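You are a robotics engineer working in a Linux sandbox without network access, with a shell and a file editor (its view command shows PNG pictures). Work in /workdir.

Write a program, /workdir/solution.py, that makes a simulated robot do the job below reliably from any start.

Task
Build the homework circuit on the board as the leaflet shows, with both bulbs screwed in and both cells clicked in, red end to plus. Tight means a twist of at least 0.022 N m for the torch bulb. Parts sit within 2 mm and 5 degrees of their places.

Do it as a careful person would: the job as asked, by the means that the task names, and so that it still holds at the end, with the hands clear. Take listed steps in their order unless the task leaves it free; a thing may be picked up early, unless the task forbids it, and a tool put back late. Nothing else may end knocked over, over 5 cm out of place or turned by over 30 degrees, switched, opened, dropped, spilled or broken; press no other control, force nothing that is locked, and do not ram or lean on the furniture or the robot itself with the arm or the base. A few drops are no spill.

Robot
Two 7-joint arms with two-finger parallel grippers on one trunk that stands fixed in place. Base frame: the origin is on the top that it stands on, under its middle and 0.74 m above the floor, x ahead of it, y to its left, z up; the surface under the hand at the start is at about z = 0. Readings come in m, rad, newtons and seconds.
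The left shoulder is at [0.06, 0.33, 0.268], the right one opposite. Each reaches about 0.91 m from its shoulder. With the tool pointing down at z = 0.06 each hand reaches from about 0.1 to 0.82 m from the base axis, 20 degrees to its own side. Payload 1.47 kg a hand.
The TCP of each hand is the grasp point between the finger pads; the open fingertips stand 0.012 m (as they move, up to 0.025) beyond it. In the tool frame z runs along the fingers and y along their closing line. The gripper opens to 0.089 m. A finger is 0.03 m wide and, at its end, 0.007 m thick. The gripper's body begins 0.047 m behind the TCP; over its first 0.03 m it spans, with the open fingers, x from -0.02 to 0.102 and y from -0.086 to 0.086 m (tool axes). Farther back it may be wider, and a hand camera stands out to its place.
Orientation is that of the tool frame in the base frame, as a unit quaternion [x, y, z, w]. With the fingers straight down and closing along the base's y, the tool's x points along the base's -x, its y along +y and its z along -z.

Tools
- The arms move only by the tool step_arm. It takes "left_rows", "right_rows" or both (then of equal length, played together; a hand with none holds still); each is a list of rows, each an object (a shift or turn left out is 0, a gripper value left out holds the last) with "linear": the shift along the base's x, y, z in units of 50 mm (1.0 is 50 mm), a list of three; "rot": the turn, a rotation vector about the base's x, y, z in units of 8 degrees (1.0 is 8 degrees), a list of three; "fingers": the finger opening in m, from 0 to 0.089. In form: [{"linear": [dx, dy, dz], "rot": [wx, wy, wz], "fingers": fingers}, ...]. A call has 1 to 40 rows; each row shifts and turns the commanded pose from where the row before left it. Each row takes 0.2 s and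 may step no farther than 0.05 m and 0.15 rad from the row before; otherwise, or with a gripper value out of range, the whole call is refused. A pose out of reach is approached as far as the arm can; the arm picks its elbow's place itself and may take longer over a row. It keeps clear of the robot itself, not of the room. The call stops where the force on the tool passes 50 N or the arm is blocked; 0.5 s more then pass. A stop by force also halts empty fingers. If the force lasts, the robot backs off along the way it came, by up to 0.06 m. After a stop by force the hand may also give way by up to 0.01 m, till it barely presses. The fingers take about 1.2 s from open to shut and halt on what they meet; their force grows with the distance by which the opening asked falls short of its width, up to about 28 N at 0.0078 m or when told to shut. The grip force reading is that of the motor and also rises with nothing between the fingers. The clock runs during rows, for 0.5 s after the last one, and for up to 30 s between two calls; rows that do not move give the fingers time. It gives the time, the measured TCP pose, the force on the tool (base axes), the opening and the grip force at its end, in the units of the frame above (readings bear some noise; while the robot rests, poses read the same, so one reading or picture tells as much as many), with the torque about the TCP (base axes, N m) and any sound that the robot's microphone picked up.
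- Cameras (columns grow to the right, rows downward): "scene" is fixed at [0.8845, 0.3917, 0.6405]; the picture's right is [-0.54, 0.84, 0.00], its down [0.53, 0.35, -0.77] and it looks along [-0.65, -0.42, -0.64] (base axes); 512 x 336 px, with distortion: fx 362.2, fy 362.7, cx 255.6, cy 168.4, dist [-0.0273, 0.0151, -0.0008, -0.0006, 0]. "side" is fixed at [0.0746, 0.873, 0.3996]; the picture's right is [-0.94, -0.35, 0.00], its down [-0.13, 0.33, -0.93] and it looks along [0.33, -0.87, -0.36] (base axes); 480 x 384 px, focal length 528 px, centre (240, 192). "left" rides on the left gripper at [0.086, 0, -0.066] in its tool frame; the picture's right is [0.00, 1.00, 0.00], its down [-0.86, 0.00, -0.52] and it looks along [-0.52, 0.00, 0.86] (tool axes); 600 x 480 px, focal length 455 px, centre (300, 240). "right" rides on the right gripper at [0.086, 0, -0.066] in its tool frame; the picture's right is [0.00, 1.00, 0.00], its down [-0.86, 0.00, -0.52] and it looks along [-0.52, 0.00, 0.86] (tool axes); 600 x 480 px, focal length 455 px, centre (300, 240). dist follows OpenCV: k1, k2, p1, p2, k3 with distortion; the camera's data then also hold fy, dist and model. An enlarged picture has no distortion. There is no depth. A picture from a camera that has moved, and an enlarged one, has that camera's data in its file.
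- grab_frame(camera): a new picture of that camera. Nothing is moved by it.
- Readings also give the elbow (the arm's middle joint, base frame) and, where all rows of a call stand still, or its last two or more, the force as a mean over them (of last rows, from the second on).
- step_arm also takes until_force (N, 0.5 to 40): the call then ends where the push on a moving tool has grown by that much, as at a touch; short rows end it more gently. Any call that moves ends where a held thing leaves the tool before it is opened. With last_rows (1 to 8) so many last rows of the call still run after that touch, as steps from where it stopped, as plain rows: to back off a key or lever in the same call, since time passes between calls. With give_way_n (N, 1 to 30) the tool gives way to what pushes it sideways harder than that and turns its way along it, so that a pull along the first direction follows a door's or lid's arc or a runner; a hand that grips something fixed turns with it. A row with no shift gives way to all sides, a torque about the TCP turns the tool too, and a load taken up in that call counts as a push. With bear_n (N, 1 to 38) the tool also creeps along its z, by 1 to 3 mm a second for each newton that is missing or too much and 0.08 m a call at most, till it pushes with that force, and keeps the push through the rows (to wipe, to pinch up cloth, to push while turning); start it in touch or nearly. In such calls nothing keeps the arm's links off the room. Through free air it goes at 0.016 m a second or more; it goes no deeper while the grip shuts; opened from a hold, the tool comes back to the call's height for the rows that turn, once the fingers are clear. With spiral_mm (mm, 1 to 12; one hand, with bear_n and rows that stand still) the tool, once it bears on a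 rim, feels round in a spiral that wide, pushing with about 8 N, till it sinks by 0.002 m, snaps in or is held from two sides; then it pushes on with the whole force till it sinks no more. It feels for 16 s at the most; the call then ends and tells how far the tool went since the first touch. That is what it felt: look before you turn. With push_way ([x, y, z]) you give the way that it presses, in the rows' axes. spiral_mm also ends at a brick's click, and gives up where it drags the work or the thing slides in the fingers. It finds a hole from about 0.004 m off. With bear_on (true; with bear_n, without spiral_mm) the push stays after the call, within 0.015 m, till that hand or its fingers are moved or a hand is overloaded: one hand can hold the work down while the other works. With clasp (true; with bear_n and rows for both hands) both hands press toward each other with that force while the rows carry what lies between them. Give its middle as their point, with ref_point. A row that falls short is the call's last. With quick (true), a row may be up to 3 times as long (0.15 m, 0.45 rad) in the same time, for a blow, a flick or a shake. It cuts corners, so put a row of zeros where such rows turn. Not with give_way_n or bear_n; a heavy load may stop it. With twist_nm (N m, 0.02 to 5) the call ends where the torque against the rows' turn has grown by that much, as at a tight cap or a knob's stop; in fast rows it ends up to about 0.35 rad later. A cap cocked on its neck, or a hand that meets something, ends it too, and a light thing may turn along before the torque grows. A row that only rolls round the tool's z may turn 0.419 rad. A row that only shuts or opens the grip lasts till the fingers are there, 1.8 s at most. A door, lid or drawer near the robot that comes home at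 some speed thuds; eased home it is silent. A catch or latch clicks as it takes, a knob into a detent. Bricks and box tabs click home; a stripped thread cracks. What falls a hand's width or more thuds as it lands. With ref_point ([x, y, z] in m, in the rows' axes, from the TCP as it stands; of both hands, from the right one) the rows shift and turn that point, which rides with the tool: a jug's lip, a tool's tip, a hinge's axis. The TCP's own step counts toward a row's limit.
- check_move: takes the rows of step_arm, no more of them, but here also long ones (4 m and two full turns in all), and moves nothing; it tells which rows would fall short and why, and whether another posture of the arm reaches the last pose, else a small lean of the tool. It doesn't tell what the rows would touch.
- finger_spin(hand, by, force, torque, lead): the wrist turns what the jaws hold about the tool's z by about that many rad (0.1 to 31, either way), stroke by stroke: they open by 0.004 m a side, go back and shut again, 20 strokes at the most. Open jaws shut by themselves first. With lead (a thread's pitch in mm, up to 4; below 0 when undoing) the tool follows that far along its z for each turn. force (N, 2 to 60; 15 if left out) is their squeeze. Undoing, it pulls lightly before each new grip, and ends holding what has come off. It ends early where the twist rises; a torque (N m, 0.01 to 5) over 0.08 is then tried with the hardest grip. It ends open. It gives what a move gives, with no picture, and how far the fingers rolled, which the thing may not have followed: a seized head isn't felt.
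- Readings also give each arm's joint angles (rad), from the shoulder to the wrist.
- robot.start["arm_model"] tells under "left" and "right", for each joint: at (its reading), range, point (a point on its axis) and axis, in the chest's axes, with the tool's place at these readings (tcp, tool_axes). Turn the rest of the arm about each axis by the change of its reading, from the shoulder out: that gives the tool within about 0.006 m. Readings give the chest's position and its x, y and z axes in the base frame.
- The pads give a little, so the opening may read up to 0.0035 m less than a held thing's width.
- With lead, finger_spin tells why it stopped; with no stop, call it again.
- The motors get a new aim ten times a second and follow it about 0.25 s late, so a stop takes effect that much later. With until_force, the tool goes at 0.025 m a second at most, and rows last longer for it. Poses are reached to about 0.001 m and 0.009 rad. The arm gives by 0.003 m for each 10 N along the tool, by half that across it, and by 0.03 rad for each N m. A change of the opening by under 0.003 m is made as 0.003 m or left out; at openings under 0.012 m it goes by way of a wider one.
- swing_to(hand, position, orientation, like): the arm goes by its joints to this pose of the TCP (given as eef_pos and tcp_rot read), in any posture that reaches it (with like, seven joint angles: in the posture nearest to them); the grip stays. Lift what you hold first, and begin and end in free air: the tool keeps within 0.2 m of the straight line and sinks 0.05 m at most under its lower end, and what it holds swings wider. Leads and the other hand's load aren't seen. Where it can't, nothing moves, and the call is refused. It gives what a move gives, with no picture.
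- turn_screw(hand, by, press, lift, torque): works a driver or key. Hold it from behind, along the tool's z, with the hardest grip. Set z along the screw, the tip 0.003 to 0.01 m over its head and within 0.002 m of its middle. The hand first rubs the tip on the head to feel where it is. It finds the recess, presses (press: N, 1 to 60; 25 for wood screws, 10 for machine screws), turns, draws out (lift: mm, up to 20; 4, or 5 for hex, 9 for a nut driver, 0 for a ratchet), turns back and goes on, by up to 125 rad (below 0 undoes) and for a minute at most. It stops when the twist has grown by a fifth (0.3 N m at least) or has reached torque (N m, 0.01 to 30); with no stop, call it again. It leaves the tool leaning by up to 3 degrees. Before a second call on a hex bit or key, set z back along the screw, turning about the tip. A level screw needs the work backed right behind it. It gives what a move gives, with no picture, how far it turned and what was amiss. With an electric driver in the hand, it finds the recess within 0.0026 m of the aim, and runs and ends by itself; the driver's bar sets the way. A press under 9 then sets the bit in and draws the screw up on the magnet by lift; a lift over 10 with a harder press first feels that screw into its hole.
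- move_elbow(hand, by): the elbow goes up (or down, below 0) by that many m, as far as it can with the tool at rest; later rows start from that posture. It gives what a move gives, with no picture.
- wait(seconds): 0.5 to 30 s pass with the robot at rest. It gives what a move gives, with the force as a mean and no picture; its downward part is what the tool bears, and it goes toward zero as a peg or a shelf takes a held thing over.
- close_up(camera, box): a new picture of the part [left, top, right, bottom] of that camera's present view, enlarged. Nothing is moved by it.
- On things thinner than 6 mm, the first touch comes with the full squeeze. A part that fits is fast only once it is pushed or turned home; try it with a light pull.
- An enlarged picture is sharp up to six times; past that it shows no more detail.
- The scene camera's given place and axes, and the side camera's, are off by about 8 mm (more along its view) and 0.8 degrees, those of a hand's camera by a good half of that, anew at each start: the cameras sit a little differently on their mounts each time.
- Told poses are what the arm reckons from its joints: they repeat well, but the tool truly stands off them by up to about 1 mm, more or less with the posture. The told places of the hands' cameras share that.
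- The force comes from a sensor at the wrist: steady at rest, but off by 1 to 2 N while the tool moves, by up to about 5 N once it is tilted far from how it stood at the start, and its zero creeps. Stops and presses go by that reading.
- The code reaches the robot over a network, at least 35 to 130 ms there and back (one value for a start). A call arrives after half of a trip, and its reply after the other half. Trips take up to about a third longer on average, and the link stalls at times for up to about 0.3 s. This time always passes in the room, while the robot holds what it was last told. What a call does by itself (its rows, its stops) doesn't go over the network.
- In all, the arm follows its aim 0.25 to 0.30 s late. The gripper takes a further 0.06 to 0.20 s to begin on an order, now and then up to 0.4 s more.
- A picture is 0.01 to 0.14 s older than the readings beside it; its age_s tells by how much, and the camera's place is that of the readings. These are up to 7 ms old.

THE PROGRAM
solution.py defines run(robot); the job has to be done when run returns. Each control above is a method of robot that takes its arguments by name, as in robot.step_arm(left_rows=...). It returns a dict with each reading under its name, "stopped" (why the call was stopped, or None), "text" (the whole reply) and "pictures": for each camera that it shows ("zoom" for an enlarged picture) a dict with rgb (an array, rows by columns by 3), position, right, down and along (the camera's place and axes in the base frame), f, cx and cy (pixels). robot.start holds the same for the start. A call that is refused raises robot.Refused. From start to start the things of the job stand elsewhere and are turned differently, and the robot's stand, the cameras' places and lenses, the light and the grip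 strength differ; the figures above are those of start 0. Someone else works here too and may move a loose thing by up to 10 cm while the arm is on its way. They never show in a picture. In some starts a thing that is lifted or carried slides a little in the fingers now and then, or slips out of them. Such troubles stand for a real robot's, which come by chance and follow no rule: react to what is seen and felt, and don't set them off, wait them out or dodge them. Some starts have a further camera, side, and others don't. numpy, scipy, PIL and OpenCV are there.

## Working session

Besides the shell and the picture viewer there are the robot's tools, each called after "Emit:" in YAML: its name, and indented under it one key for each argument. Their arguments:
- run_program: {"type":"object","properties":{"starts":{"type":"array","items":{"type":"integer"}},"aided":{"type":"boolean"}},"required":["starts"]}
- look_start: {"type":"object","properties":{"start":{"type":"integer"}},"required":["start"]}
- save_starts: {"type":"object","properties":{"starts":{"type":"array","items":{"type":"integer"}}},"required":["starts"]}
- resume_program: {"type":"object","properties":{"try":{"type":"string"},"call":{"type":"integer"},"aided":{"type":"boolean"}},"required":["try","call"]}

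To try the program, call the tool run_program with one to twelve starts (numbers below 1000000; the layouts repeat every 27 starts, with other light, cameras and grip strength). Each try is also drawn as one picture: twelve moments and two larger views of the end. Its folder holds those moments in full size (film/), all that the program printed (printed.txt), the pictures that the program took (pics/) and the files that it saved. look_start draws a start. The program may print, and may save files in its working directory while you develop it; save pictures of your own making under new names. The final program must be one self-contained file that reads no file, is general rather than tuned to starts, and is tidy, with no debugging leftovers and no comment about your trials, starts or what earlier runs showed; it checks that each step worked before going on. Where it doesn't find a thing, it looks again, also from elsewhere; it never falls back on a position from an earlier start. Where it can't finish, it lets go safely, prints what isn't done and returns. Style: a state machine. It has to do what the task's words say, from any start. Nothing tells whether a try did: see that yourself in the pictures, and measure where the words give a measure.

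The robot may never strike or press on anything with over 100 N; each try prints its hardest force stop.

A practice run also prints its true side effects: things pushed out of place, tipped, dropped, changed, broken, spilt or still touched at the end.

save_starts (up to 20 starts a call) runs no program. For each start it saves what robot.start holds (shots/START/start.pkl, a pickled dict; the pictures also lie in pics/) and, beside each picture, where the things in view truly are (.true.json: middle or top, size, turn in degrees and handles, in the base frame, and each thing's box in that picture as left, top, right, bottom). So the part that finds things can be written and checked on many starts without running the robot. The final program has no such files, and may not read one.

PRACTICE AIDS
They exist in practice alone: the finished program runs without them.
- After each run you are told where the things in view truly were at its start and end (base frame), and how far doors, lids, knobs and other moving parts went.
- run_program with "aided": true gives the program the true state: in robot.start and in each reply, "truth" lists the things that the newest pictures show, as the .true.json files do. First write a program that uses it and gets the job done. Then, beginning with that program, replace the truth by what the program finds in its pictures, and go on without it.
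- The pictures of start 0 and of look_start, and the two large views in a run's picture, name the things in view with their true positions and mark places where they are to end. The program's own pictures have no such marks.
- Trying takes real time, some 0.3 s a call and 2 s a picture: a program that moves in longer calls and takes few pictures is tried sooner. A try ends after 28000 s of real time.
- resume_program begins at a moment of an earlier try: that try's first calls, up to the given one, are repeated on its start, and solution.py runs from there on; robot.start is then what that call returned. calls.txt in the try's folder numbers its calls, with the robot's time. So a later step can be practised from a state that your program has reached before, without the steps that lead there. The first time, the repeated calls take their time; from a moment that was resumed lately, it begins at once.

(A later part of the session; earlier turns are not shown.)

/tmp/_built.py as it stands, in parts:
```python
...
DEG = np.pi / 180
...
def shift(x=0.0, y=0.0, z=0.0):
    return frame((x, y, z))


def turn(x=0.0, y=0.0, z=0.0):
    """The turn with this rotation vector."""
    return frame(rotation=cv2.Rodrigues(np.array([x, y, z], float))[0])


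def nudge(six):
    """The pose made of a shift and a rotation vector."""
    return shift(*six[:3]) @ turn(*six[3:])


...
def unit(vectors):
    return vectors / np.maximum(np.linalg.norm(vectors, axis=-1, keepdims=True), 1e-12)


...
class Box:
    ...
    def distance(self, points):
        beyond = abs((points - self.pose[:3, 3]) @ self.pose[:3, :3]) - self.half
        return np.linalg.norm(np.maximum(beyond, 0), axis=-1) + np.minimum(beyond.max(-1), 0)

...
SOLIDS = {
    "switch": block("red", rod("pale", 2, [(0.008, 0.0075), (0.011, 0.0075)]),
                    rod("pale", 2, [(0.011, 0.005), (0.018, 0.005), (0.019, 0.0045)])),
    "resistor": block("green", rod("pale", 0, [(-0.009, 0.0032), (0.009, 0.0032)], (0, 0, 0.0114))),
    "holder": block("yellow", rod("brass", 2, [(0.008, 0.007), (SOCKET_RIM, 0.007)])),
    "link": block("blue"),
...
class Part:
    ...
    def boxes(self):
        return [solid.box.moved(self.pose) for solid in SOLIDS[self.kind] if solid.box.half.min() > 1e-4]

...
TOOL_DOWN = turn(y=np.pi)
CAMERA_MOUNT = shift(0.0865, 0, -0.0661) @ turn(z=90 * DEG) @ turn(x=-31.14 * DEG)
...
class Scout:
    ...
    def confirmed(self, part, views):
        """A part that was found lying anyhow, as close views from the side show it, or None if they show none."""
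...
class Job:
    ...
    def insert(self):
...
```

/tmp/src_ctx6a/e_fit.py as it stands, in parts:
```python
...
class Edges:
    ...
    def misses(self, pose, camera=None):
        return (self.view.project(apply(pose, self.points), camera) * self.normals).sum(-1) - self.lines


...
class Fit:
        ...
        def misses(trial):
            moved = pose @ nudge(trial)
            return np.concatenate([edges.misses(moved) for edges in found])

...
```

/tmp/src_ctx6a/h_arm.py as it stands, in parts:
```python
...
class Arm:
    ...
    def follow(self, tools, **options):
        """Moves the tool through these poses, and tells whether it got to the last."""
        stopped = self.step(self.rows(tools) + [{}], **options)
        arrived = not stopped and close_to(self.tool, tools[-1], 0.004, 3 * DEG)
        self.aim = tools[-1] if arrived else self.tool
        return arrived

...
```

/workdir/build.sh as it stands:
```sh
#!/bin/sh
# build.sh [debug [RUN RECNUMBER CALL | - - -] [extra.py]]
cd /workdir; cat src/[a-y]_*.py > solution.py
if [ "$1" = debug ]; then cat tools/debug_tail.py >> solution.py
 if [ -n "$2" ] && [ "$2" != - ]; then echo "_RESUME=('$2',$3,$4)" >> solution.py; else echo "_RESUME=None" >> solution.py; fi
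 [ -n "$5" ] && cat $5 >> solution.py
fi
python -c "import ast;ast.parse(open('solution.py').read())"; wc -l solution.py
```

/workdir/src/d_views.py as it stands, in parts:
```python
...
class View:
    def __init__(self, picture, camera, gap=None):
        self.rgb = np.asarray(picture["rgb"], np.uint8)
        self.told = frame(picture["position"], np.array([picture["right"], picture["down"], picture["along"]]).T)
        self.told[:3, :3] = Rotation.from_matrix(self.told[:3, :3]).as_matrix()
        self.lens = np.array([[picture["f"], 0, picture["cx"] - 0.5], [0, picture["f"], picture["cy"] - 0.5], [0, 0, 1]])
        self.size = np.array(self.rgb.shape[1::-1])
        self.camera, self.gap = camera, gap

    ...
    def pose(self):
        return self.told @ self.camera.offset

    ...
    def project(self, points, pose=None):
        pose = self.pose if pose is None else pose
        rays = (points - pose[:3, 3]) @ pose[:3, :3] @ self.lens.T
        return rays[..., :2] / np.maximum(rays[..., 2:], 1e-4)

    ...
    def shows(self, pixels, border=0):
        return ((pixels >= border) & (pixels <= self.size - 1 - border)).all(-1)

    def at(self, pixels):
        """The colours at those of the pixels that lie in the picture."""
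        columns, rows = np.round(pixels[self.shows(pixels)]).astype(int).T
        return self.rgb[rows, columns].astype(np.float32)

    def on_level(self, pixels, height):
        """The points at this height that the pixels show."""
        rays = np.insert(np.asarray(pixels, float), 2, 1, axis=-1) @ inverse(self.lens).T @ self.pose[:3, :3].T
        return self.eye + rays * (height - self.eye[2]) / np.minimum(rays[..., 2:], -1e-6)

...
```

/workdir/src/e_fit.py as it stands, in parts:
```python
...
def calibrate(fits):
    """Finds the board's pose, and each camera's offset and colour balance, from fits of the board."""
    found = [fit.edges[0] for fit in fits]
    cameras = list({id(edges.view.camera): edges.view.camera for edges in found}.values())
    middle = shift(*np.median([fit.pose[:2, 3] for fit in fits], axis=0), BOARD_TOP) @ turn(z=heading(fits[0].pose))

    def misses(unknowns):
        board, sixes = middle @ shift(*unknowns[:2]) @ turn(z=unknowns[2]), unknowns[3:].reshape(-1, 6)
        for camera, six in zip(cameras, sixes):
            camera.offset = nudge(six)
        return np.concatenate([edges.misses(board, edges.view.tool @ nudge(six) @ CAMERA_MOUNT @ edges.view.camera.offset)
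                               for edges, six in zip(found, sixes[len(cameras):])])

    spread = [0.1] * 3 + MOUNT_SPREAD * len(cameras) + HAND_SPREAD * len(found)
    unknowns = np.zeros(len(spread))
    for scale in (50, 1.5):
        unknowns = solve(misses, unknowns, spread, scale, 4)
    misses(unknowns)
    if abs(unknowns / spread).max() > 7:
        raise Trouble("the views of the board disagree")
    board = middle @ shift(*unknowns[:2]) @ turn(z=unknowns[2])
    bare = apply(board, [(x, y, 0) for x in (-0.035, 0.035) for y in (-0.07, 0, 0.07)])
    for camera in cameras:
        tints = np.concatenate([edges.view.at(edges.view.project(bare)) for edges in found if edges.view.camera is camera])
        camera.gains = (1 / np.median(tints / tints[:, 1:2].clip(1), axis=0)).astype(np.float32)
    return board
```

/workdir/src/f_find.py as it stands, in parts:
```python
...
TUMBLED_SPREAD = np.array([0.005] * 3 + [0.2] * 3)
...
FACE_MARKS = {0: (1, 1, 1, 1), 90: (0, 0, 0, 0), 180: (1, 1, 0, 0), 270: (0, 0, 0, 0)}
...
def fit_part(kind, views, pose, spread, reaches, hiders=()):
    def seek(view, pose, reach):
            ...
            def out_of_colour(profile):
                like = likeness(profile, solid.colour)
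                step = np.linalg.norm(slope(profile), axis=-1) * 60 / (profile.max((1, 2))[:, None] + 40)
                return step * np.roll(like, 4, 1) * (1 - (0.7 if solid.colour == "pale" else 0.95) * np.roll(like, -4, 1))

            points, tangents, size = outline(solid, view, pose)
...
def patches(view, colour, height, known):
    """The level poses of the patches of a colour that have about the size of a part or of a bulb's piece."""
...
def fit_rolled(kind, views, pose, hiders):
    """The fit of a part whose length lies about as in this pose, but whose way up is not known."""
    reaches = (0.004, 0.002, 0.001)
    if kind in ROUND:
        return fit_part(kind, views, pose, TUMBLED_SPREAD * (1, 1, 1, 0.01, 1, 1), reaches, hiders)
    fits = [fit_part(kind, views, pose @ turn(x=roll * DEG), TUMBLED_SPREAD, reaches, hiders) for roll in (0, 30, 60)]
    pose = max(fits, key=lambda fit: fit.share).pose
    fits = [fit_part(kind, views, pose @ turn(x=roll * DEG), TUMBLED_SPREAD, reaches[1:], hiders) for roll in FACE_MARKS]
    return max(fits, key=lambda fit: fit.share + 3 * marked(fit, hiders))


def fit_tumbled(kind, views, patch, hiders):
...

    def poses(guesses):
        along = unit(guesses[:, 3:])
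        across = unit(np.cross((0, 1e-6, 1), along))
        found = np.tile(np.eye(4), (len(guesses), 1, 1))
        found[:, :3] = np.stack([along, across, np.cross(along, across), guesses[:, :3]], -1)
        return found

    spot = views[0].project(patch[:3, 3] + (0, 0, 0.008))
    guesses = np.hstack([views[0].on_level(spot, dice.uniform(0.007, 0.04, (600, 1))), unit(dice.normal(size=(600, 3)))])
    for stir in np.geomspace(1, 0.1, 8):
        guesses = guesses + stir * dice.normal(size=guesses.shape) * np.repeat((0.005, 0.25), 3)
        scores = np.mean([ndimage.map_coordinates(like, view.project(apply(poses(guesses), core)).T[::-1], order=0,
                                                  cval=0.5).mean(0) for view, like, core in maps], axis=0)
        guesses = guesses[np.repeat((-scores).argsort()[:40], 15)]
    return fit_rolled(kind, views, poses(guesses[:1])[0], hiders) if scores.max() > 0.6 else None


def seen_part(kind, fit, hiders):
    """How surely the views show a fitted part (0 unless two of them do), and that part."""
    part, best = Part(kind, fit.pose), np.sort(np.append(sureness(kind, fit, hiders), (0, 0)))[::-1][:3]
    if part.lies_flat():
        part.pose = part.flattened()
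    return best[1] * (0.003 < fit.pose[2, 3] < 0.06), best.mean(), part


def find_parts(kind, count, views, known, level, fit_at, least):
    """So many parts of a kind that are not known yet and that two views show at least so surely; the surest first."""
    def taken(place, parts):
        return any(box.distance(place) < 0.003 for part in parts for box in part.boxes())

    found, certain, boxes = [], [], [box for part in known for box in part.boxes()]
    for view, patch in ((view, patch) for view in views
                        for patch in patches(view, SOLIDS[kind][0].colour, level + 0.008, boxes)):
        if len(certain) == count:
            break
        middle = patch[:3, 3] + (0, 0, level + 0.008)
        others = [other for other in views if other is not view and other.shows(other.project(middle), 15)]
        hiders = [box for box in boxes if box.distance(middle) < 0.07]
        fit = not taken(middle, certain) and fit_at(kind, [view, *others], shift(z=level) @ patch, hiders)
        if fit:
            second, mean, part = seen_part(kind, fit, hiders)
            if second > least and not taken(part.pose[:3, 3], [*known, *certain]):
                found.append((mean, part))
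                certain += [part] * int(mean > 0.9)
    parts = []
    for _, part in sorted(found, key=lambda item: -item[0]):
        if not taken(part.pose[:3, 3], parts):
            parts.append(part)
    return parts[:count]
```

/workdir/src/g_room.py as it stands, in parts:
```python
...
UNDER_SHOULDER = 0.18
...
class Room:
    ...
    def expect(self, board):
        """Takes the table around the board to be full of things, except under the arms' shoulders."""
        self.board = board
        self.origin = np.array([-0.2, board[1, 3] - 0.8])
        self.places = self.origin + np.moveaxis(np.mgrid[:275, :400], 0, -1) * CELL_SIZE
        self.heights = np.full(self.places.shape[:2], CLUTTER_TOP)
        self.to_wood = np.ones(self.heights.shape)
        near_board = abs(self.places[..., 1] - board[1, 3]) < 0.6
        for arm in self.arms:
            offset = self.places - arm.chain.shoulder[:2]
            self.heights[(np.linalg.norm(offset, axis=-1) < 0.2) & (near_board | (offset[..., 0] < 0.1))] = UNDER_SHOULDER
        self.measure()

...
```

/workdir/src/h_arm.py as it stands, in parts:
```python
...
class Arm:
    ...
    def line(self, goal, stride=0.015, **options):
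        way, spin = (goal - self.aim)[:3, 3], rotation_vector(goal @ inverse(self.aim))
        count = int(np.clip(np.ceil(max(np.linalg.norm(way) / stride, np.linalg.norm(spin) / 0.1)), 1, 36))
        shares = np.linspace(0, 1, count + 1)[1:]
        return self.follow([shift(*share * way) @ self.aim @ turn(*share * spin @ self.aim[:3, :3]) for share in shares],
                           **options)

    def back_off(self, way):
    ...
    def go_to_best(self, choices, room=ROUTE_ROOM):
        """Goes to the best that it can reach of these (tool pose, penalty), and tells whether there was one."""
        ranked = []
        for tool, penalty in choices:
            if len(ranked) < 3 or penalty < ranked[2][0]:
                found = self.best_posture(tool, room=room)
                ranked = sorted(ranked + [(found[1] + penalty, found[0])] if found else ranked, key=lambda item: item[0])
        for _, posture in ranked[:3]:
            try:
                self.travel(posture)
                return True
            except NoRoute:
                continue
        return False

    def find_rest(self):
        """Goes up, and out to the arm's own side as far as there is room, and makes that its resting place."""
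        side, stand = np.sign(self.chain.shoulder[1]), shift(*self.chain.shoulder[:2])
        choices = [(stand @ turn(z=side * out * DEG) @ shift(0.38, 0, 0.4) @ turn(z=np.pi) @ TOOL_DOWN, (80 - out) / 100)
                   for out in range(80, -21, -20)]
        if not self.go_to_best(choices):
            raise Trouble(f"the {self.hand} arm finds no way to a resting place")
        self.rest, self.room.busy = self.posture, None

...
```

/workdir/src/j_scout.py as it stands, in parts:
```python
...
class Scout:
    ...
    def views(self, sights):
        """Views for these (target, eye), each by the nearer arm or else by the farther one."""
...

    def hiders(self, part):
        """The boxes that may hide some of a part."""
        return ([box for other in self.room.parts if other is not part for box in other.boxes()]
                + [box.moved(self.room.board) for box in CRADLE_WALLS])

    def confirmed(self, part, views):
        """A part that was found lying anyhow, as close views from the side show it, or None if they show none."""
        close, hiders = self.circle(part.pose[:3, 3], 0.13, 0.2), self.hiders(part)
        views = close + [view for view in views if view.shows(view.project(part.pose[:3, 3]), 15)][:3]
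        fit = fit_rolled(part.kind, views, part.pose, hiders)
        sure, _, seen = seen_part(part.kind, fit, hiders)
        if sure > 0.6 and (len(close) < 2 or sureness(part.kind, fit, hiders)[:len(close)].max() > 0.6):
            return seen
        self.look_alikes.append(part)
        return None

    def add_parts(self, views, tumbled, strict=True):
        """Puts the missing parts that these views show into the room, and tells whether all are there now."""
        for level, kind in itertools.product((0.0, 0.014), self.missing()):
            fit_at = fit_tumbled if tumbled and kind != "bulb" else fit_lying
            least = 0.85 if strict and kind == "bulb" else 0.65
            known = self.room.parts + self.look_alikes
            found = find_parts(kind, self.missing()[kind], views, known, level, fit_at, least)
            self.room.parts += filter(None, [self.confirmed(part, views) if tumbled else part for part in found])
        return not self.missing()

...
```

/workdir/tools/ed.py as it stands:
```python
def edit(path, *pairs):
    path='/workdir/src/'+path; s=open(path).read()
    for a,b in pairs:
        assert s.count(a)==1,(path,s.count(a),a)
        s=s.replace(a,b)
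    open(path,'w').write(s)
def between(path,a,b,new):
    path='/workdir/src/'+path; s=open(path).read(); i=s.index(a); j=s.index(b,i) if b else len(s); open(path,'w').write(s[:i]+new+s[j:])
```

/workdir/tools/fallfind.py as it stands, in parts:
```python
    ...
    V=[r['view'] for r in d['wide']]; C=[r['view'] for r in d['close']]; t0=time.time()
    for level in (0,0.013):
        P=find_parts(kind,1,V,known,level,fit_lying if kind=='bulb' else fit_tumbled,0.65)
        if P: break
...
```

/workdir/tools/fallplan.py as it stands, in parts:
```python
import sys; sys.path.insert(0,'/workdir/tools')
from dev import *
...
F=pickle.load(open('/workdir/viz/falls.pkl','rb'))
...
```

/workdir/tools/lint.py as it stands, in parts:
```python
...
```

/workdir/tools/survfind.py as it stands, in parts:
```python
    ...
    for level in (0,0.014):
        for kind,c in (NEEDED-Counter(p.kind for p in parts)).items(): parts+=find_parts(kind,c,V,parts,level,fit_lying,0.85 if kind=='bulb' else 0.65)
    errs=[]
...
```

```bash
cd /workdir && pkill -f survfind; python - <<'E'
import sys; sys.path.insert(0,'tools')
from ed import *
between('f_find.py','def find_parts(',None,'''def find_parts(kind, count, views, known, level, fit_at, least):
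    """So many parts of a kind, outside the known boxes, that two views show at least so surely; the surest first."""
    def taken(place, parts):
        return any(box.distance(place) < 0.003 for box in known + [box for part in parts for box in part.boxes()])

    found, certain = [], []
    for view, patch in ((view, patch) for view in views
                        for patch in patches(view, SOLIDS[kind][0].colour, level + 0.008, known)):
        if len(certain) == count:
            break
        middle = patch[:3, 3] + (0, 0, level + 0.008)
        others = [other for other in views if other is not view and other.shows(other.project(middle), 15)]
        hiders = [box for box in known if box.distance(middle) < 0.07]
        fit = not taken(middle, certain) and fit_at(kind, [view, *others], shift(z=level) @ patch, hiders)
        if fit:
            second, mean, part = seen_part(kind, fit, hiders)
            if second > least and not taken(part.pose[:3, 3], certain):
                found.append((mean, part))
                certain += [part] * int(mean > 0.9)
    parts = []
    for _, part in sorted(found, key=lambda item: -item[0]):
        if not taken(part.pose[:3, 3], parts):
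            parts.append(part)
    return parts[:count]


''')
edit('j_scout.py',('''            known = self.room.parts + self.look_alikes
''','''            known = self.hiders() + self.look_alikes
'''),('''self.look_alikes.append(part)''','''self.look_alikes += part.boxes()'''),
('''    def hiders(self, part):
        """The boxes that may hide some of a part."""''','''    def hiders(self, part=None):
        """The boxes of the cradles' ends and of the parts other than this one."""'''))
edit('d_views.py',('''        self.lens = np.array([[picture["f"], 0, picture["cx"] - 0.5], [0, picture["f"], picture["cy"] - 0.5], [0, 0, 1]])
''','''        self.lens = np.diag([picture["f"], picture["f"], 1.0])
        self.lens[:2, 2] = picture["cx"] - 0.5, picture["cy"] - 0.5
'''))
edit('e_fit.py',('''        return np.concatenate([edges.misses(board, edges.view.tool @ nudge(six) @ CAMERA_MOUNT @ edges.view.camera.offset)
                               for edges, six in zip(found, sixes[len(cameras):])])
''','''        mounts = [edges.view.tool @ nudge(six) @ CAMERA_MOUNT for edges, six in zip(found, sixes[len(cameras):])]
        return np.concatenate([edges.misses(board, mount @ edges.view.camera.offset)
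                               for edges, mount in zip(found, mounts)])
'''),('''        tints = np.concatenate([edges.view.at(edges.view.project(bare)) for edges in found if edges.view.camera is camera])
''','''        views = [edges.view for edges in found if edges.view.camera is camera]
        tints = np.concatenate([view.at(view.project(bare)) for view in views])
'''))
edit('f_find.py',('''                return step * np.roll(like, 4, 1) * (1 - (0.7 if solid.colour == "pale" else 0.95) * np.roll(like, -4, 1))
''','''                inside, outside = np.roll(like, 4, 1), np.roll(like, -4, 1)
                return step * inside * (1 - (0.7 if solid.colour == "pale" else 0.95) * outside)
'''),('''    fits = [fit_part(kind, views, pose @ turn(x=roll * DEG), TUMBLED_SPREAD, reaches[1:], hiders) for roll in FACE_MARKS]
''','''    fits = [fit_part(kind, views, pose @ turn(x=roll * DEG), TUMBLED_SPREAD, reaches[1:], hiders)
            for roll in FACE_MARKS]
'''),('''    spot = views[0].project(patch[:3, 3] + (0, 0, 0.008))
    guesses = np.hstack([views[0].on_level(spot, dice.uniform(0.007, 0.04, (600, 1))), unit(dice.normal(size=(600, 3)))])
''','''    middles = views[0].on_level(views[0].project(patch[:3, 3] + (0, 0, 0.008)), dice.uniform(0.007, 0.04, (600, 1)))
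    guesses = np.hstack([middles, unit(dice.normal(size=(600, 3)))])
'''))
edit('g_room.py',('''            self.heights[(np.linalg.norm(offset, axis=-1) < 0.2) & (near_board | (offset[..., 0] < 0.1))] = UNDER_SHOULDER
''','''            under = (np.linalg.norm(offset, axis=-1) < 0.2) & (near_board | (offset[..., 0] < 0.1))
            self.heights[under] = UNDER_SHOULDER
'''))
edit('h_arm.py',('''        return self.follow([shift(*share * way) @ self.aim @ turn(*share * spin @ self.aim[:3, :3]) for share in shares],
                           **options)
''','''        tools = [shift(*share * way) @ self.aim @ turn(*share * spin @ self.aim[:3, :3]) for share in shares]
        return self.follow(tools, **options)
'''),('''                ranked = sorted(ranked + [(found[1] + penalty, found[0])] if found else ranked, key=lambda item: item[0])
''','''                ranked += [(found[1] + penalty, found[0])] if found else []
                ranked.sort(key=lambda item: item[0])
'''),('''        choices = [(stand @ turn(z=side * out * DEG) @ shift(0.38, 0, 0.4) @ turn(z=np.pi) @ TOOL_DOWN, (80 - out) / 100)
                   for out in range(80, -21, -20)]
''','''        ahead = shift(0.38, 0, 0.4) @ turn(z=np.pi) @ TOOL_DOWN
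        choices = [(stand @ turn(z=side * out * DEG) @ ahead, (80 - out) / 100) for out in range(80, -21, -20)]
'''))
E
sed -i 's/V,parts,level/V,[b for p in parts for b in p.boxes()]+[b.moved(R[-1]["board"]) for b in CRADLE_WALLS],level/g' tools/survfind.py
sed -i 's/P=find_parts(kind,1,V,known,level/P=find_parts(kind,1,V,[b for p in known for b in p.boxes()]+[b.moved(d["wide"][0]["board"]) for b in CRADLE_WALLS],level/; s/(0,0.013)/(0,0.014)/' tools/fallfind.py
./build.sh; python tools/lint.py; export OMP_NUM_THREADS=1; (python tools/survfind.py n $(cd runs; ls -d 025_* 023_* 026_*) > /tmp/s1.txt 2>&1 &) ; python tools/fallfind.py | cut -c1-170; cat /tmp/s1.txt
```

```text
2192 solution.py
undefined set()
unused []
30.0 switch   t90  | wide: [0 0 1] tilt  90 1.0s | close: [0 0 0] tilt  90 sure 0.84 0.84 marks [0.98 0.05 0.92 0.47]
33.0 switch   t90  | wide: [0 0 0] tilt  89 1.3s | close: [0 0 0] tilt  89 sure 0.93 0.92 marks [0.99 0.06 0.91 0.48]
33.1 resistor t0   | wide: NONE 1.8s
33.2 holder   t90  | wide: [-1  0  1] tilt  87 0.3s | close: [0 0 1] tilt  88 sure 0.97 0.96 marks [0.97 0.5  0.94 0.08]
33.3 link     t27  | wide: [-1 -2 -2] tilt  29 0.9s | close: [-1 -2 -3] tilt  20 sure 0.69 0.65 marks [0.76 0.3  0.58 0.22]
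33.4 link     t162 | wide: [ 0 -1  0] tilt 164 1.0s | close: [ 0 -1 -1] tilt 163 sure 0.97 0.96 marks [0.98 0.48 0.56 0.47]
34.0 switch   t90  | wide: [ 0 -1  0] tilt  92 1.0s | close: [ 0 -1  0] tilt  90 sure 0.96 0.97 marks [0.99 0.04 0.92 0.47]
34.1 resistor t90  | wide: [ 0 -1  0] tilt  90 0.3s | close: [-1 -1  0] tilt  90 sure 0.94 0.95 marks [1.   0.51 0.93 0.08]
34.2 link     t90  | wide: [ 0 -1 -2] tilt  90 0.2s | close: [ 0 -1  0] tilt  91 sure 0.95 0.95 marks [0.99 0.46 0.91 0.04]
35.0 resistor t90  | wide: [1 1 0] tilt  98 1.0s | close: [0 1 0] tilt  89 sure 0.83 0.84 marks [0.99 0.44 0.93 0.02]
35.1 link     t0   | wide: [-1  1  0] tilt   0 0.3s | close: [-1  1  0] tilt   0 sure 1.00 0.99 marks [0.98 0.04 0.56 0.05]
35.2 link     t121 | wide: [-1  1  1] tilt 120 0.6s | close: [-1  1  1] tilt 120 sure 0.98 0.98 marks [0.99 0.15 0.85 0.49]
35.3 link     t180 | wide: [-1  1  0] tilt 180 0.7s | close: [-1  1  0] tilt 180 sure 0.98 0.98 marks [0.99 0.46 0.57 0.47]
35.4 cell     t168 | wide: [0 1 0] tilt   0 0.4s | close: [0 1 0] tilt   0 sure 0.94 0.95 marks 
35.5 cell     t125 | wide: [-2  1  0] tilt   0 0.2s | close: [-2  1  0] tilt   0 sure 0.98 0.98 marks 
35.6 bulb     t93  | wide: [-1  1 -1] tilt   4 2.1s | close: [-1  1  0] tilt   4 sure 0.93 0.94 marks 
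35.7 bulb     t93  | wide: [-1  1 -1] tilt   3 5.6s | close: [-1  1 -1] tilt   3 sure 0.87 0.89 marks 
36.0 switch   t90  | wide: [-1 -1  2] tilt  87 1.2s | close: [ 0 -1  0] tilt  90 sure 0.81 0.85 marks [0.98 0.48 0.89 0.07]
36.1 resistor t0   | wide: [ 0 -1  2] tilt   2 0.8s | close: [ 0 -1  0] tilt   0 sure 0.93 0.93 marks [0.97 0.06 0.56 0.04]
36.2 link     t0   | wide: [-1 -1  0] tilt   0 0.3s | close: [-1 -1  0] tilt   0 sure 0.97 0.97 marks [0.98 0.06 0.58 0.05]
36.3 link     t0   | wide: NONE 0.6s
36.4 link     t0   | wide: [ 0 -1  0] tilt   2 0.8s | close: [ 0 -1  0] tilt   1 sure 0.97 0.97 marks [0.97 0.01 0.53 0.06]
38.0 resistor t90  | wide: [ 0  0 -1] tilt  91 0.8s | close: [0 0 0] tilt  90 sure 0.86 0.85 marks [0.99 0.03 0.93 0.45]
38.1 holder   t90  | wide: NONE 0.4s
38.2 link     t0   | wide: [ 0 -1 -2] tilt   1 0.7s | close: [ 0 -1 -1] tilt   0 sure 0.92 0.92 marks [0.93 0.08 0.5  0.06]
38.3 link     t180 | wide: [ 0 -1  0] tilt 180 0.2s | close: [ 0 -1  0] tilt 180 sure 1.00 1.00 marks [1.   0.45 0.55 0.5 ]
39.0 link     t90  | wide: [0 1 0] tilt  89 0.7s | close: [0 1 0] tilt  89 sure 0.93 0.90 marks [1.   0.46 0.91 0.04]
39.1 link     t90  | wide: [0 0 0] tilt  92 0.8s | close: [ 0  0 -1] tilt  92 sure 0.88 0.87 marks [0.99 0.48 0.91 0.07]
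39.2 link     t180 | wide: [ 0  1 -2] tilt 178 0.8s | close: [ 0  1 -1] tilt 179 sure 0.91 0.90 marks [0.95 0.48 0.53 0.49]
39.3 link     t90  | wide: NONE 1.0s
39.4 cell     t141 | wide: NONE 0.1s
39.5 bulb     t93  | wide: NONE 5.9s
39.6 bulb     t93  | wide: [1 1 0] tilt   3 0.1s | close: [1 1 0] tilt   3 sure 1.00 0.99 marks 
53.0 resistor t90  | wide: [ 0  0 -1] tilt  90 0.8s | close: [ 1  0 -2] tilt  89 sure 0.90 0.87 marks [0.99 0.46 0.93 0.04]
53.1 link     t90  | wide: [1 1 0] tilt  90 0.8s | close: [1 1 0] tilt  90 sure 1.00 0.99 marks [0.98 0.5  0.94 0.04]
53.2 link     t90  | wide: [2 1 0] tilt  90 0.9s | close: [1 1 0] tilt  90 sure 0.97 0.95 marks [0.98 0.47 0.92 0.06]
023_start28 views 24 found 13 3s  
023_start29 views 24 found 13 3s  
023_start31 views 24 found 13 3s  
023_start32 views 24 found 13 21s  
023_start37 views 24 found 13 4s  
```

```bash
cd /workdir; cat /tmp/s1.txt; pgrep -fa survfind; python tools/lint.py
```

```text
023_start28 views 24 found 13 3s  
023_start29 views 24 found 13 3s  
023_start31 views 24 found 13 3s  
023_start32 views 24 found 13 21s  
023_start37 views 24 found 13 4s  
023_start40 views 24 found 13 43s  [('holder', np.float64(3.4), 1, False), ('bulb', np.float64(3.3), -110, False)]
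023_start41 views 24 found 13 2s  
023_start42 views 24 found 13 3s  
025_start43 views 24 found 13 10s  
025_start44 views 24 found 13 2s  
025_start45 views 24 found 13 15s  
025_start46 views 24 found 13 4s  
025_start47 views 24 found 13 11s  
025_start48 views 24 found 13 14s  [('holder', np.float64(3.4), 178, False), ('cell', np.float64(3.7), -1, False)]
025_start49 views 24 found 13 5s  
025_start50 views 24 found 13 3s  
025_start51 views 32 found 13 12s  [('switch', np.float64(8.2), -179, False), ('resistor', np.float64(3.5), -179, False), ('holder', np.float64(7.3), -179, False), ('holder', np.float64(3.9), 0, False), ('link', np.float64(7.7), 1, False), ('cell', np.float64(5.2), 0, False), ('cell', np.float64(4.5), 1, False), ('bulb', np.float64(5.2), -112, False), ('bulb', np.float64(9.0), -106, False)]
025_start52 views 24 found 13 3s  
025_start53 views 24 found 13 3s  
025_start54 views 24 found 13 11s  [('resistor', np.float64(3.2), -180, False)]
026_start30 views 24 found 13 3s  
026_start33 views 24 found 13 15s  
026_start34 views 24 found 13 15s  
026_start35 views 24 found 13 2s  
026_start36 views 24 found 13 11s  
026_start38 views 24 found 13 2s  
026_start39 views 24 found 13 3s  
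026_start53 views 24 found 13 2s  
undefined set()
unused []
```

```bash
cd /workdir
rm -rf /tmp/src_ctx7a; cp -r src /tmp/src_ctx7a; ./build.sh debug; cat tools/lg.sh
```

```text
2292 solution.py
#!/bin/sh
# lg.sh run from to : short log
sed -n "${2:-1},${3:-9999}p" /workdir/runs/$1/log.txt | grep -v "^[0-9]* grab_frame\|step_arm . [12]  " | sed "s/step_arm //; s/'until_force'/uf/; s/; the commanded pose.*row's line[^h]*//; s/stopped in row/STOP/; s/(left hand): //; s/(right hand): //; s/the force on the tool changed by as much as was asked/force/; s/Grip(yaw=/G(/; s/lean=//; s/offset=//; s/, shallow=False//; s/False/F/g; s/True/T/g" | cut -c1-${W:-200}
```

Emit:
run_program:
  starts: [43,44,46,47,48,51]
  aided: true

```text
start 43: the program ran to its end; ended at 1244 s after 729 calls; force stops 0; side effects: none; picture: runs/027_start43/film.png
truly, at the start (base frame, m): blue link middle [0.234, 0.211, 0.008], turned -150.0 degrees; blue link middle [0.173, 0.079, 0.008], turned -103.0 degrees; blue link middle [0.316, 0.238, 0.008], turned -90.0 degrees; blue link middle [0.324, 0.352, 0.008], turned -143.0 degrees; blue link middle [0.101, 0.219, 0.008], turned 151.0 degrees; red switch block middle [0.114, -0.09, 0.014], turned 93.0 degrees; green resistor block middle [0.441, 0.237, 0.011], turned 15.0 degrees; yellow bulb holder middle [0.309, -0.181, 0.013], turned 37.0 degrees; yellow bulb holder middle [0.23, -0.31, 0.013], turned -21.0 degrees; torch bulb middle [0.453, -0.3, 0.007], turned -71.0 degrees; red-tipped cell middle [0.12, -0.224, 0.007], turned -129.0 degrees; torch bulb middle [0.307, -0.337, 0.007], turned 56.0 degrees; red-tipped cell middle [0.155, 0.009, 0.007], turned -122.0 degrees; wooden push knob middle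 [0.365, 0.425, 0.017], turned -90.0 degrees; white piston middle [0.34, 0.515, 0.066], turned -90.0 degrees; sausage filler leaflet middle [0.559, 0.67, 0.133], turned -90.0 degrees
truly, at the end (base frame, m): blue link middle [0.35, 0.125, 0.02], turned 180.0 degrees; blue link middle [0.28, 0.055, 0.02], turned 180.0 degrees; blue link middle [0.315, 0.09, 0.02], turned 90.0 degrees; blue link middle [0.315, -0.05, 0.02], turned 89.0 degrees; blue link middle [0.35, -0.085, 0.02], turned 0.0 degrees; red switch block middle [0.385, -0.051, 0.026], turned 90.0 degrees; green resistor block middle [0.28, -0.015, 0.023], turned 0.0 degrees; yellow bulb holder middle [0.315, 0.02, 0.025], turned -91.0 degrees; yellow bulb holder middle [0.245, 0.02, 0.025], turned -89.0 degrees; torch bulb middle [0.245, 0.02, 0.043], turned -126.0 degrees; red-tipped cell middle [0.385, 0.09, 0.023], turned -90.0 degrees; torch bulb middle [0.315, 0.02, 0.043], turned -32.0 degrees; red-tipped cell middle [0.385, 0.02, 0.023], turned -90.0 degrees; steel barrel middle [0.245, 0.515, 0.045], turned -90.0 degrees; red crossbar middle [0.212, 0.87, 0.007], turned -90.0 degrees
real 1661 s, 729 calls, 118 pictures

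start 44: the program ran to its end; ended at 1030 s after 632 calls; force stops 0; side effects: none; picture: runs/027_start44/film.png
truly, at the start (base frame, m): blue link middle [0.363, 0.318, 0.008], turned -62.0 degrees; blue link middle [0.223, 0.223, 0.008], turned -112.0 degrees; blue link middle [0.444, 0.079, 0.008], turned -95.0 degrees; blue link middle [0.16, 0.141, 0.008], turned 10.0 degrees; blue link middle [0.346, 0.246, 0.008], turned -107.0 degrees; red switch block middle [0.298, -0.345, 0.014], turned -50.0 degrees; green resistor block middle [0.09, 0.236, 0.011], turned 145.0 degrees; yellow bulb holder middle [0.154, -0.143, 0.013], turned -65.0 degrees; yellow bulb holder middle [0.155, -0.238, 0.013], turned -118.0 degrees; torch bulb middle [0.453, -0.12, 0.007], turned 58.0 degrees; red-tipped cell middle [0.187, -0.04, 0.007], turned 29.0 degrees; torch bulb middle [0.311, -0.17, 0.007], turned -37.0 degrees; red-tipped cell middle [0.269, -0.208, 0.007], turned 93.0 degrees; circuit leaflet middle [0.584, 0.071, 0.133], turned -88.0 degrees; bulb and cell rack middle [0.395, -0.223, 0.007], turned -90.0 degrees; wooden push knob middle [0.365, 0.425, 0.017], turned -90.0 degrees
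truly, at the end (base frame, m): blue link middle [0.315, -0.05, 0.02], turned 90.0 degrees; blue link middle [0.35, -0.085, 0.02], turned 0.0 degrees; blue link middle [0.28, 0.055, 0.02], turned 0.0 degrees; blue link middle [0.35, 0.125, 0.02], turned 0.0 degrees; blue link middle [0.315, 0.09, 0.02], turned -90.0 degrees; red switch block middle [0.385, -0.05, 0.026], turned 90.0 degrees; green resistor block middle [0.28, -0.015, 0.023], turned 180.0 degrees; yellow bulb holder middle [0.315, 0.02, 0.025], turned 89.0 degrees; yellow bulb holder middle [0.245, 0.02, 0.025], turned 91.0 degrees; torch bulb middle [0.245, 0.02, 0.043], turned 91.0 degrees; red-tipped cell middle [0.385, 0.09, 0.023], turned -90.0 degrees; torch bulb middle [0.315, 0.02, 0.043], turned -7.0 degrees; red-tipped cell middle [0.385, 0.02, 0.023], turned -90.0 degrees; steel barrel middle [0.245, 0.515, 0.045], turned -90.0 degrees; red crossbar middle [0.212, 0.87, 0.007], turned -90.0 degrees
approach: there is no room for the fingers at the resistor
approach: there is no room for the fingers at the holder
real 1256 s, 632 calls, 103 pictures

start 46: the program ran to its end; ended at 1154 s after 688 calls; force stops 0; side effects: none; picture: runs/027_start46/film.png
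truly, at the start (base frame, m): blue link middle [0.149, 0.018, 0.008], turned 7.0 degrees; blue link middle [0.149, 0.241, 0.008], turned 114.0 degrees; blue link middle [0.331, 0.103, 0.008], turned 121.0 degrees; blue link middle [0.134, 0.138, 0.008], turned -65.0 degrees; blue link middle [0.169, -0.073, 0.008], turned 65.0 degrees; red switch block middle [0.174, -0.148, 0.014], turned -70.0 degrees; green resistor block middle [0.418, 0.237, 0.011], turned -19.0 degrees; yellow bulb holder middle [0.293, -0.28, 0.013], turned 152.0 degrees; yellow bulb holder middle [0.27, -0.463, 0.013], turned 22.0 degrees; torch bulb middle [0.174, -0.228, 0.007], turned -110.0 degrees; red-tipped cell middle [0.106, -0.127, 0.007], turned -47.0 degrees; torch bulb middle [0.429, -0.174, 0.007], turned -119.0 degrees; red-tipped cell middle [0.218, -0.352, 0.007], turned 116.0 degrees; circuit leaflet middle [0.608, -0.067, 0.133], turned -88.0 degrees; bulb and cell rack middle [0.395, -0.323, 0.007], turned -90.0 degrees; wooden push knob middle [0.365, 0.325, 0.017], turned -90.0 degrees
truly, at the end (base frame, m): blue link middle [0.28, -0.045, 0.02], turned 0.0 degrees; blue link middle [0.35, -0.185, 0.02], turned -180.0 degrees; blue link middle [0.35, 0.025, 0.02], turned 0.0 degrees; blue link middle [0.315, -0.151, 0.02], turned 90.0 degrees; blue link middle [0.315, -0.01, 0.02], turned -90.0 degrees; red switch block middle [0.385, -0.15, 0.026], turned 90.0 degrees; green resistor block middle [0.28, -0.115, 0.023], turned 180.0 degrees; yellow bulb holder middle [0.315, -0.08, 0.025], turned -89.0 degrees; yellow bulb holder middle [0.245, -0.08, 0.025], turned 90.0 degrees; torch bulb middle [0.315, -0.08, 0.043], turned 46.0 degrees; red-tipped cell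 middle [0.385, -0.08, 0.023], turned -90.0 degrees; torch bulb middle [0.245, -0.08, 0.043], turned 129.0 degrees; red-tipped cell middle [0.385, -0.01, 0.023], turned -90.0 degrees; red crossbar middle [0.212, 0.77, 0.007], turned -90.0 degrees; pillar block middle [0.325, 0.722, 0.013], turned 0.0 degrees; white filling horn middle [0.311, 0.807, 0.013], turned -90.0 degrees
approach: there is no room for the fingers at the cell
approach: there is no room for the fingers at the bulb
approach: there is no room for the fingers at the bulb
real 1524 s, 688 calls, 109 pictures

start 47: the program ran to its end; ended at 1275 s after 827 calls; force stops 0; side effects: none; picture: runs/027_start47/film.png
truly, at the start (base frame, m): blue link middle [0.334, 0.212, 0.008], turned -95.0 degrees; blue link middle [0.26, 0.23, 0.008], turned 63.0 degrees; blue link middle [0.161, 0.085, 0.008], turned 120.0 degrees; blue link middle [0.124, 0.22, 0.008], turned -129.0 degrees; blue link middle [0.313, 0.319, 0.008], turned -30.0 degrees; red switch block middle [0.212, -0.167, 0.014], turned -10.0 degrees; green resistor block middle [0.453, 0.266, 0.011], turned 132.0 degrees; yellow bulb holder middle [0.295, -0.242, 0.013], turned -16.0 degrees; yellow bulb holder middle [0.159, -0.281, 0.013], turned -25.0 degrees; torch bulb middle [0.179, -0.02, 0.007], turned 138.0 degrees; red-tipped cell middle [0.302, -0.146, 0.007], turned 18.0 degrees; torch bulb middle [0.443, -0.311, 0.007], turned -157.0 degrees; red-tipped cell middle [0.272, -0.302, 0.007], turned 68.0 degrees; wooden push knob middle [0.365, 0.425, 0.017], turned -90.0 degrees; circuit leaflet middle [0.605, 0.1, 0.133], turned -92.0 degrees; rubber buffer middle [0.3, 0.425, 0.007], turned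 -90.0 degrees
truly, at the end (base frame, m): blue link middle [0.28, 0.055, 0.02], turned -180.0 degrees; blue link middle [0.315, 0.09, 0.02], turned 90.0 degrees; blue link middle [0.315, -0.05, 0.02], turned 90.0 degrees; blue link middle [0.35, -0.085, 0.02], turned 0.0 degrees; blue link middle [0.35, 0.125, 0.02], turned 0.0 degrees; red switch block middle [0.385, -0.05, 0.026], turned -90.0 degrees; green resistor block middle [0.28, -0.015, 0.023], turned 0.0 degrees; yellow bulb holder middle [0.315, 0.02, 0.025], turned 90.0 degrees; yellow bulb holder middle [0.245, 0.02, 0.025], turned 90.0 degrees; torch bulb middle [0.315, 0.02, 0.043], turned 29.0 degrees; red-tipped cell middle [0.385, 0.02, 0.023], turned -90.0 degrees; torch bulb middle [0.443, -0.311, 0.007], turned -157.0 degrees; red-tipped cell middle [0.385, 0.09, 0.023], turned -90.0 degrees; steel barrel middle [0.245, 0.515, 0.045], turned -90.0 degrees; red crossbar middle [0.212, 0.87, 0.007], turned -90.0 degrees
press: the left arm does not keep to its route
press: the left arm does not keep to its route
press: the left arm does not keep to its route
press: the left arm does not keep to its route
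press: the left arm does not keep to its route
press: the left arm does not keep to its route
press: the left arm does not keep to its route
press: the left arm does not keep to its route
press: the left arm does not keep to its route
press: the left arm does not keep to its route
press: the left arm does not keep to its route
there is no way yet to fill the bulb at (-0.070, 0.000) on the board
there is no way yet to fill the bulb at (-0.070, 0.000) on the board
there is no way yet to fill the bulb at (-0.070, 0.000) on the board
there is no way yet to fill the bulb at (-0.070, 0.000) on the board
there is no way yet to fill the bulb at (-0.070, 0.000) on the board
there is no way yet to fill the bulb at (-0.070, 0.000) on the board
there is no way yet to fill the bulb at (-0.070, 0.000) on the board
giving up after too many setbacks in a row
not done: the bulb at (-0.070, 0.000) on the board
real 1627 s, 827 calls, 138 pictures

start 48: the program ran to its end; ended at 1398 s after 793 calls; force stops 0; side effects: none; picture: runs/027_start48/film.png
truly, at the start (base frame, m): blue link middle [0.396, 0.606, 0.008], turned -44.0 degrees; blue link middle [0.145, 0.546, 0.008], turned 79.0 degrees; blue link middle [0.144, 0.677, 0.008], turned 172.0 degrees; blue link middle [0.201, 0.602, 0.008], turned 47.0 degrees; blue link middle [0.146, 0.428, 0.008], turned -150.0 degrees; red switch block middle [0.251, 0.148, 0.014], turned 89.0 degrees; green resistor block middle [0.262, 0.67, 0.011], turned -23.0 degrees; yellow bulb holder middle [0.218, 0.014, 0.013], turned 155.0 degrees; yellow bulb holder middle [0.311, 0.103, 0.013], turned 45.0 degrees; torch bulb middle [0.434, 0.365, 0.007], turned -76.0 degrees; red-tipped cell middle [0.376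, 0.105, 0.007], turned 162.0 degrees; torch bulb middle [0.118, 0.162, 0.007], turned 103.0 degrees; red-tipped cell middle [0.174, 0.274, 0.007], turned -115.0 degrees; white plug middle [0.559, 0.01, 0.005], turned 0.0 degrees; orange seal ring middle [0.228, 0.82, 0.004], turned -90.0 degrees; green plug middle [0.627, 0.004, 0.005], turned 0.0 degrees
truly, at the end (base frame, m): blue link middle [0.35, 0.525, 0.02], turned 180.0 degrees; blue link middle [0.315, 0.35, 0.02], turned -90.0 degrees; blue link middle [0.315, 0.49, 0.02], turned -90.0 degrees; blue link middle [0.28, 0.455, 0.02], turned 0.0 degrees; blue link middle [0.35, 0.315, 0.02], turned -180.0 degrees; red switch block middle [0.385, 0.35, 0.026], turned -90.0 degrees; green resistor block middle [0.28, 0.385, 0.023], turned 0.0 degrees; yellow bulb holder middle [0.315, 0.419, 0.025], turned -89.0 degrees; yellow bulb holder middle [0.245, 0.42, 0.025], turned -90.0 degrees; torch bulb middle [0.245, 0.42, 0.043], turned 105.0 degrees; red-tipped cell middle [0.385, 0.49, 0.023], turned -90.0 degrees; torch bulb middle [0.315, 0.419, 0.043], turned -82.0 degrees; red-tipped cell middle [0.385, 0.42, 0.023], turned -90.0 degrees; orange seal ring middle [0.228, 0.82, 0.004], turned -90.0 degrees; steel barrel middle [0.245, 0.915, 0.045], turned -90.0 degrees; rubber buffer middle [0.3, 0.825, 0.007], turned -90.0 degrees
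the cell is not where it was
the fingers did not get hold of the cell
the cell is not where it was
the cell is not where it was
real 1874 s, 793 calls, 131 pictures

start 51: the program ran to its end; ended at 1302 s after 774 calls; force stops 0; side effects: none; picture: runs/027_start51/film.png
truly, at the start (base frame, m): blue link middle [0.37, 0.249, 0.008], turned -39.0 degrees; blue link middle [0.417, 0.34, 0.008], turned 18.0 degrees; blue link middle [0.191, 0.256, 0.008], turned -76.0 degrees; blue link middle [0.142, 0.046, 0.008], turned 83.0 degrees; blue link middle [0.396, 0.183, 0.008], turned -54.0 degrees; red switch block middle [0.116, -0.227, 0.014], turned -120.0 degrees; green resistor block middle [0.143, 0.188, 0.011], turned -176.0 degrees; yellow bulb holder middle [0.261, -0.372, 0.013], turned 72.0 degrees; yellow bulb holder middle [0.301, -0.218, 0.013], turned 135.0 degrees; torch bulb middle [0.433, -0.099, 0.007], turned 163.0 degrees; red-tipped cell middle [0.133, -0.077, 0.007], turned 125.0 degrees; torch bulb middle [0.519, -0.195, 0.007], turned 15.0 degrees; red-tipped cell middle [0.212, -0.248, 0.007], turned -167.0 degrees; circuit leaflet middle [0.559, 0.104, 0.133], turned -89.0 degrees; wooden push knob middle [0.365, 0.425, 0.017], turned -90.0 degrees; rubber buffer middle [0.3, 0.425, 0.007], turned -90.0 degrees
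truly, at the end (base frame, m): blue link middle [0.35, 0.125, 0.02], turned -180.0 degrees; blue link middle [0.315, -0.05, 0.02], turned -90.0 degrees; blue link middle [0.35, -0.085, 0.02], turned 0.0 degrees; blue link middle [0.28, 0.055, 0.02], turned 0.0 degrees; blue link middle [0.315, 0.09, 0.02], turned -90.0 degrees; red switch block middle [0.385, -0.05, 0.026], turned -90.0 degrees; green resistor block middle [0.28, -0.015, 0.023], turned 180.0 degrees; yellow bulb holder middle [0.245, 0.02, 0.025], turned -91.0 degrees; yellow bulb holder middle [0.315, 0.019, 0.025], turned 91.0 degrees; torch bulb middle [0.245, 0.02, 0.043], turned 89.0 degrees; red-tipped cell middle [0.385, 0.02, 0.023], turned -90.0 degrees; torch bulb middle [0.315, 0.019, 0.043], turned -29.0 degrees; red-tipped cell middle [0.385, 0.09, 0.023], turned -90.0 degrees; steel barrel middle [0.245, 0.515, 0.045], turned -90.0 degrees; red crossbar middle [0.212, 0.87, 0.007], turned -90.0 degrees
the fingers did not get hold of the holder
the fingers did not get hold of the holder
real 1686 s, 774 calls, 128 pictures
```

```bash
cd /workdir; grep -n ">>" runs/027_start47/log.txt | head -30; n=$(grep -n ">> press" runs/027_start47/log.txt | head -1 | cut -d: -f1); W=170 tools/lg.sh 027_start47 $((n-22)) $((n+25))
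```

```text
476:>> press: the left arm does not keep to its route
485:>> press: the left arm does not keep to its route
494:>> press: the left arm does not keep to its route
503:>> press: the left arm does not keep to its route
512:>> press: the left arm does not keep to its route
521:>> press: the left arm does not keep to its route
530:>> press: the left arm does not keep to its route
539:>> press: the left arm does not keep to its route
548:>> press: the left arm does not keep to its route
557:>> press: the left arm does not keep to its route
566:>> press: the left arm does not keep to its route
650:>> there is no way yet to fill the bulb at (-0.070, 0.000) on the board
666:>> there is no way yet to fill the bulb at (-0.070, 0.000) on the board
680:>> there is no way yet to fill the bulb at (-0.070, 0.000) on the board
694:>> there is no way yet to fill the bulb at (-0.070, 0.000) on the board
708:>> there is no way yet to fill the bulb at (-0.070, 0.000) on the board
722:>> there is no way yet to fill the bulb at (-0.070, 0.000) on the board
737:>> there is no way yet to fill the bulb at (-0.070, 0.000) on the board
751:>> giving up after too many setbacks in a row
753:>> not done: the bulb at (-0.070, 0.000) on the board
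754:>> real 1627 s, 827 calls, 138 pictures
== align t=914
   part cell hits 32/46 sure 0.30 moved [ 0.6  0.2 -0. ] [-0.  0. -0.] err [ 1.  -0.7  0.2] yaw -90.1/-90.0
   part cell hits 34/47 sure 0.30 moved [1.3 0.3 0.6] [-0.  -0.1 -0. ] err [ 1.1 -1.4  0.9] yaw -90.1/-90.0
   board share 0.96 n 28 moved [ 0.3 -0.4 -0.1] [0.01 0.   0.01]
485 l 10 {uf: 4.0} [0.3856, 0.0914, 0.0696] F [0.1, 0.3, -0.4] gap 0.014 22.8 
   part cell hits 36/46 sure 0.33 moved [ 0.6  0.3 -0. ] [-0.  0. -0.] err [ 1.1 -1.  -0.6] yaw -90.1/-90.0
   part cell hits 34/46 sure 0.31 moved [1.  0.2 0.3] [ 0.  0. -0.] err [ 1.1 -1.4 -0.2] yaw -90.1/-90.0
   board share 0.95 n 20 moved [ 0.4 -0.4 -0.3] [-0.   -0.   -0.01]
488 l 3 {uf: 4.0} [0.3851, 0.0921, 0.0644] F [-0.2, 0.1, -0.5] gap 0.014 23.1 
== insert t=923
489 l 19 {uf: 4.0} [0.3856, 0.0915, 0.05] F [-0.5, -0.1, 0.6] gap 0.014 22.7 STOP 17 forcehe tool got
492 l 7  [0.3845, 0.0923, 0.1048] F [-0.3, -0.5, -0.7] gap 0.0228 0.1 
== press t=933
495 swing l [0.385 0.091 0.108] self [0.183, 0.206] dq 0.32
496 swing l [0.385 0.09  0.109] self [0.183, 0.206] dq 0.32
497 swing l [0.385 0.09  0.11 ] self [0.183, 0.206] dq 0.32
>> press: the left arm does not keep to its route
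== recover t=941
== choose t=941
== press t=941
500 swing l [0.385 0.09  0.111] self [0.183, 0.206] dq 0.28
501 swing l [0.386 0.09  0.111] self [0.183, 0.206] dq 0.28
502 swing l [0.386 0.089 0.111] self [0.183, 0.207] dq 0.28
>> press: the left arm does not keep to its route
== recover t=948
== choose t=948
== press t=948
505 swing l [0.386 0.09  0.111] self [0.183, 0.207] dq 0.31
506 swing l [0.386 0.09  0.111] self [0.183, 0.207] dq 0.31
507 swing l [0.386 0.089 0.111] self [0.183, 0.207] dq 0.31
>> press: the left arm does not keep to its route
== recover t=954
== choose t=954
== press t=954
510 swing l [0.386 0.089 0.111] self [0.183, 0.207] dq 0.27
511 swing l [0.385 0.089 0.11 ] self [0.183, 0.207] dq 0.27
```

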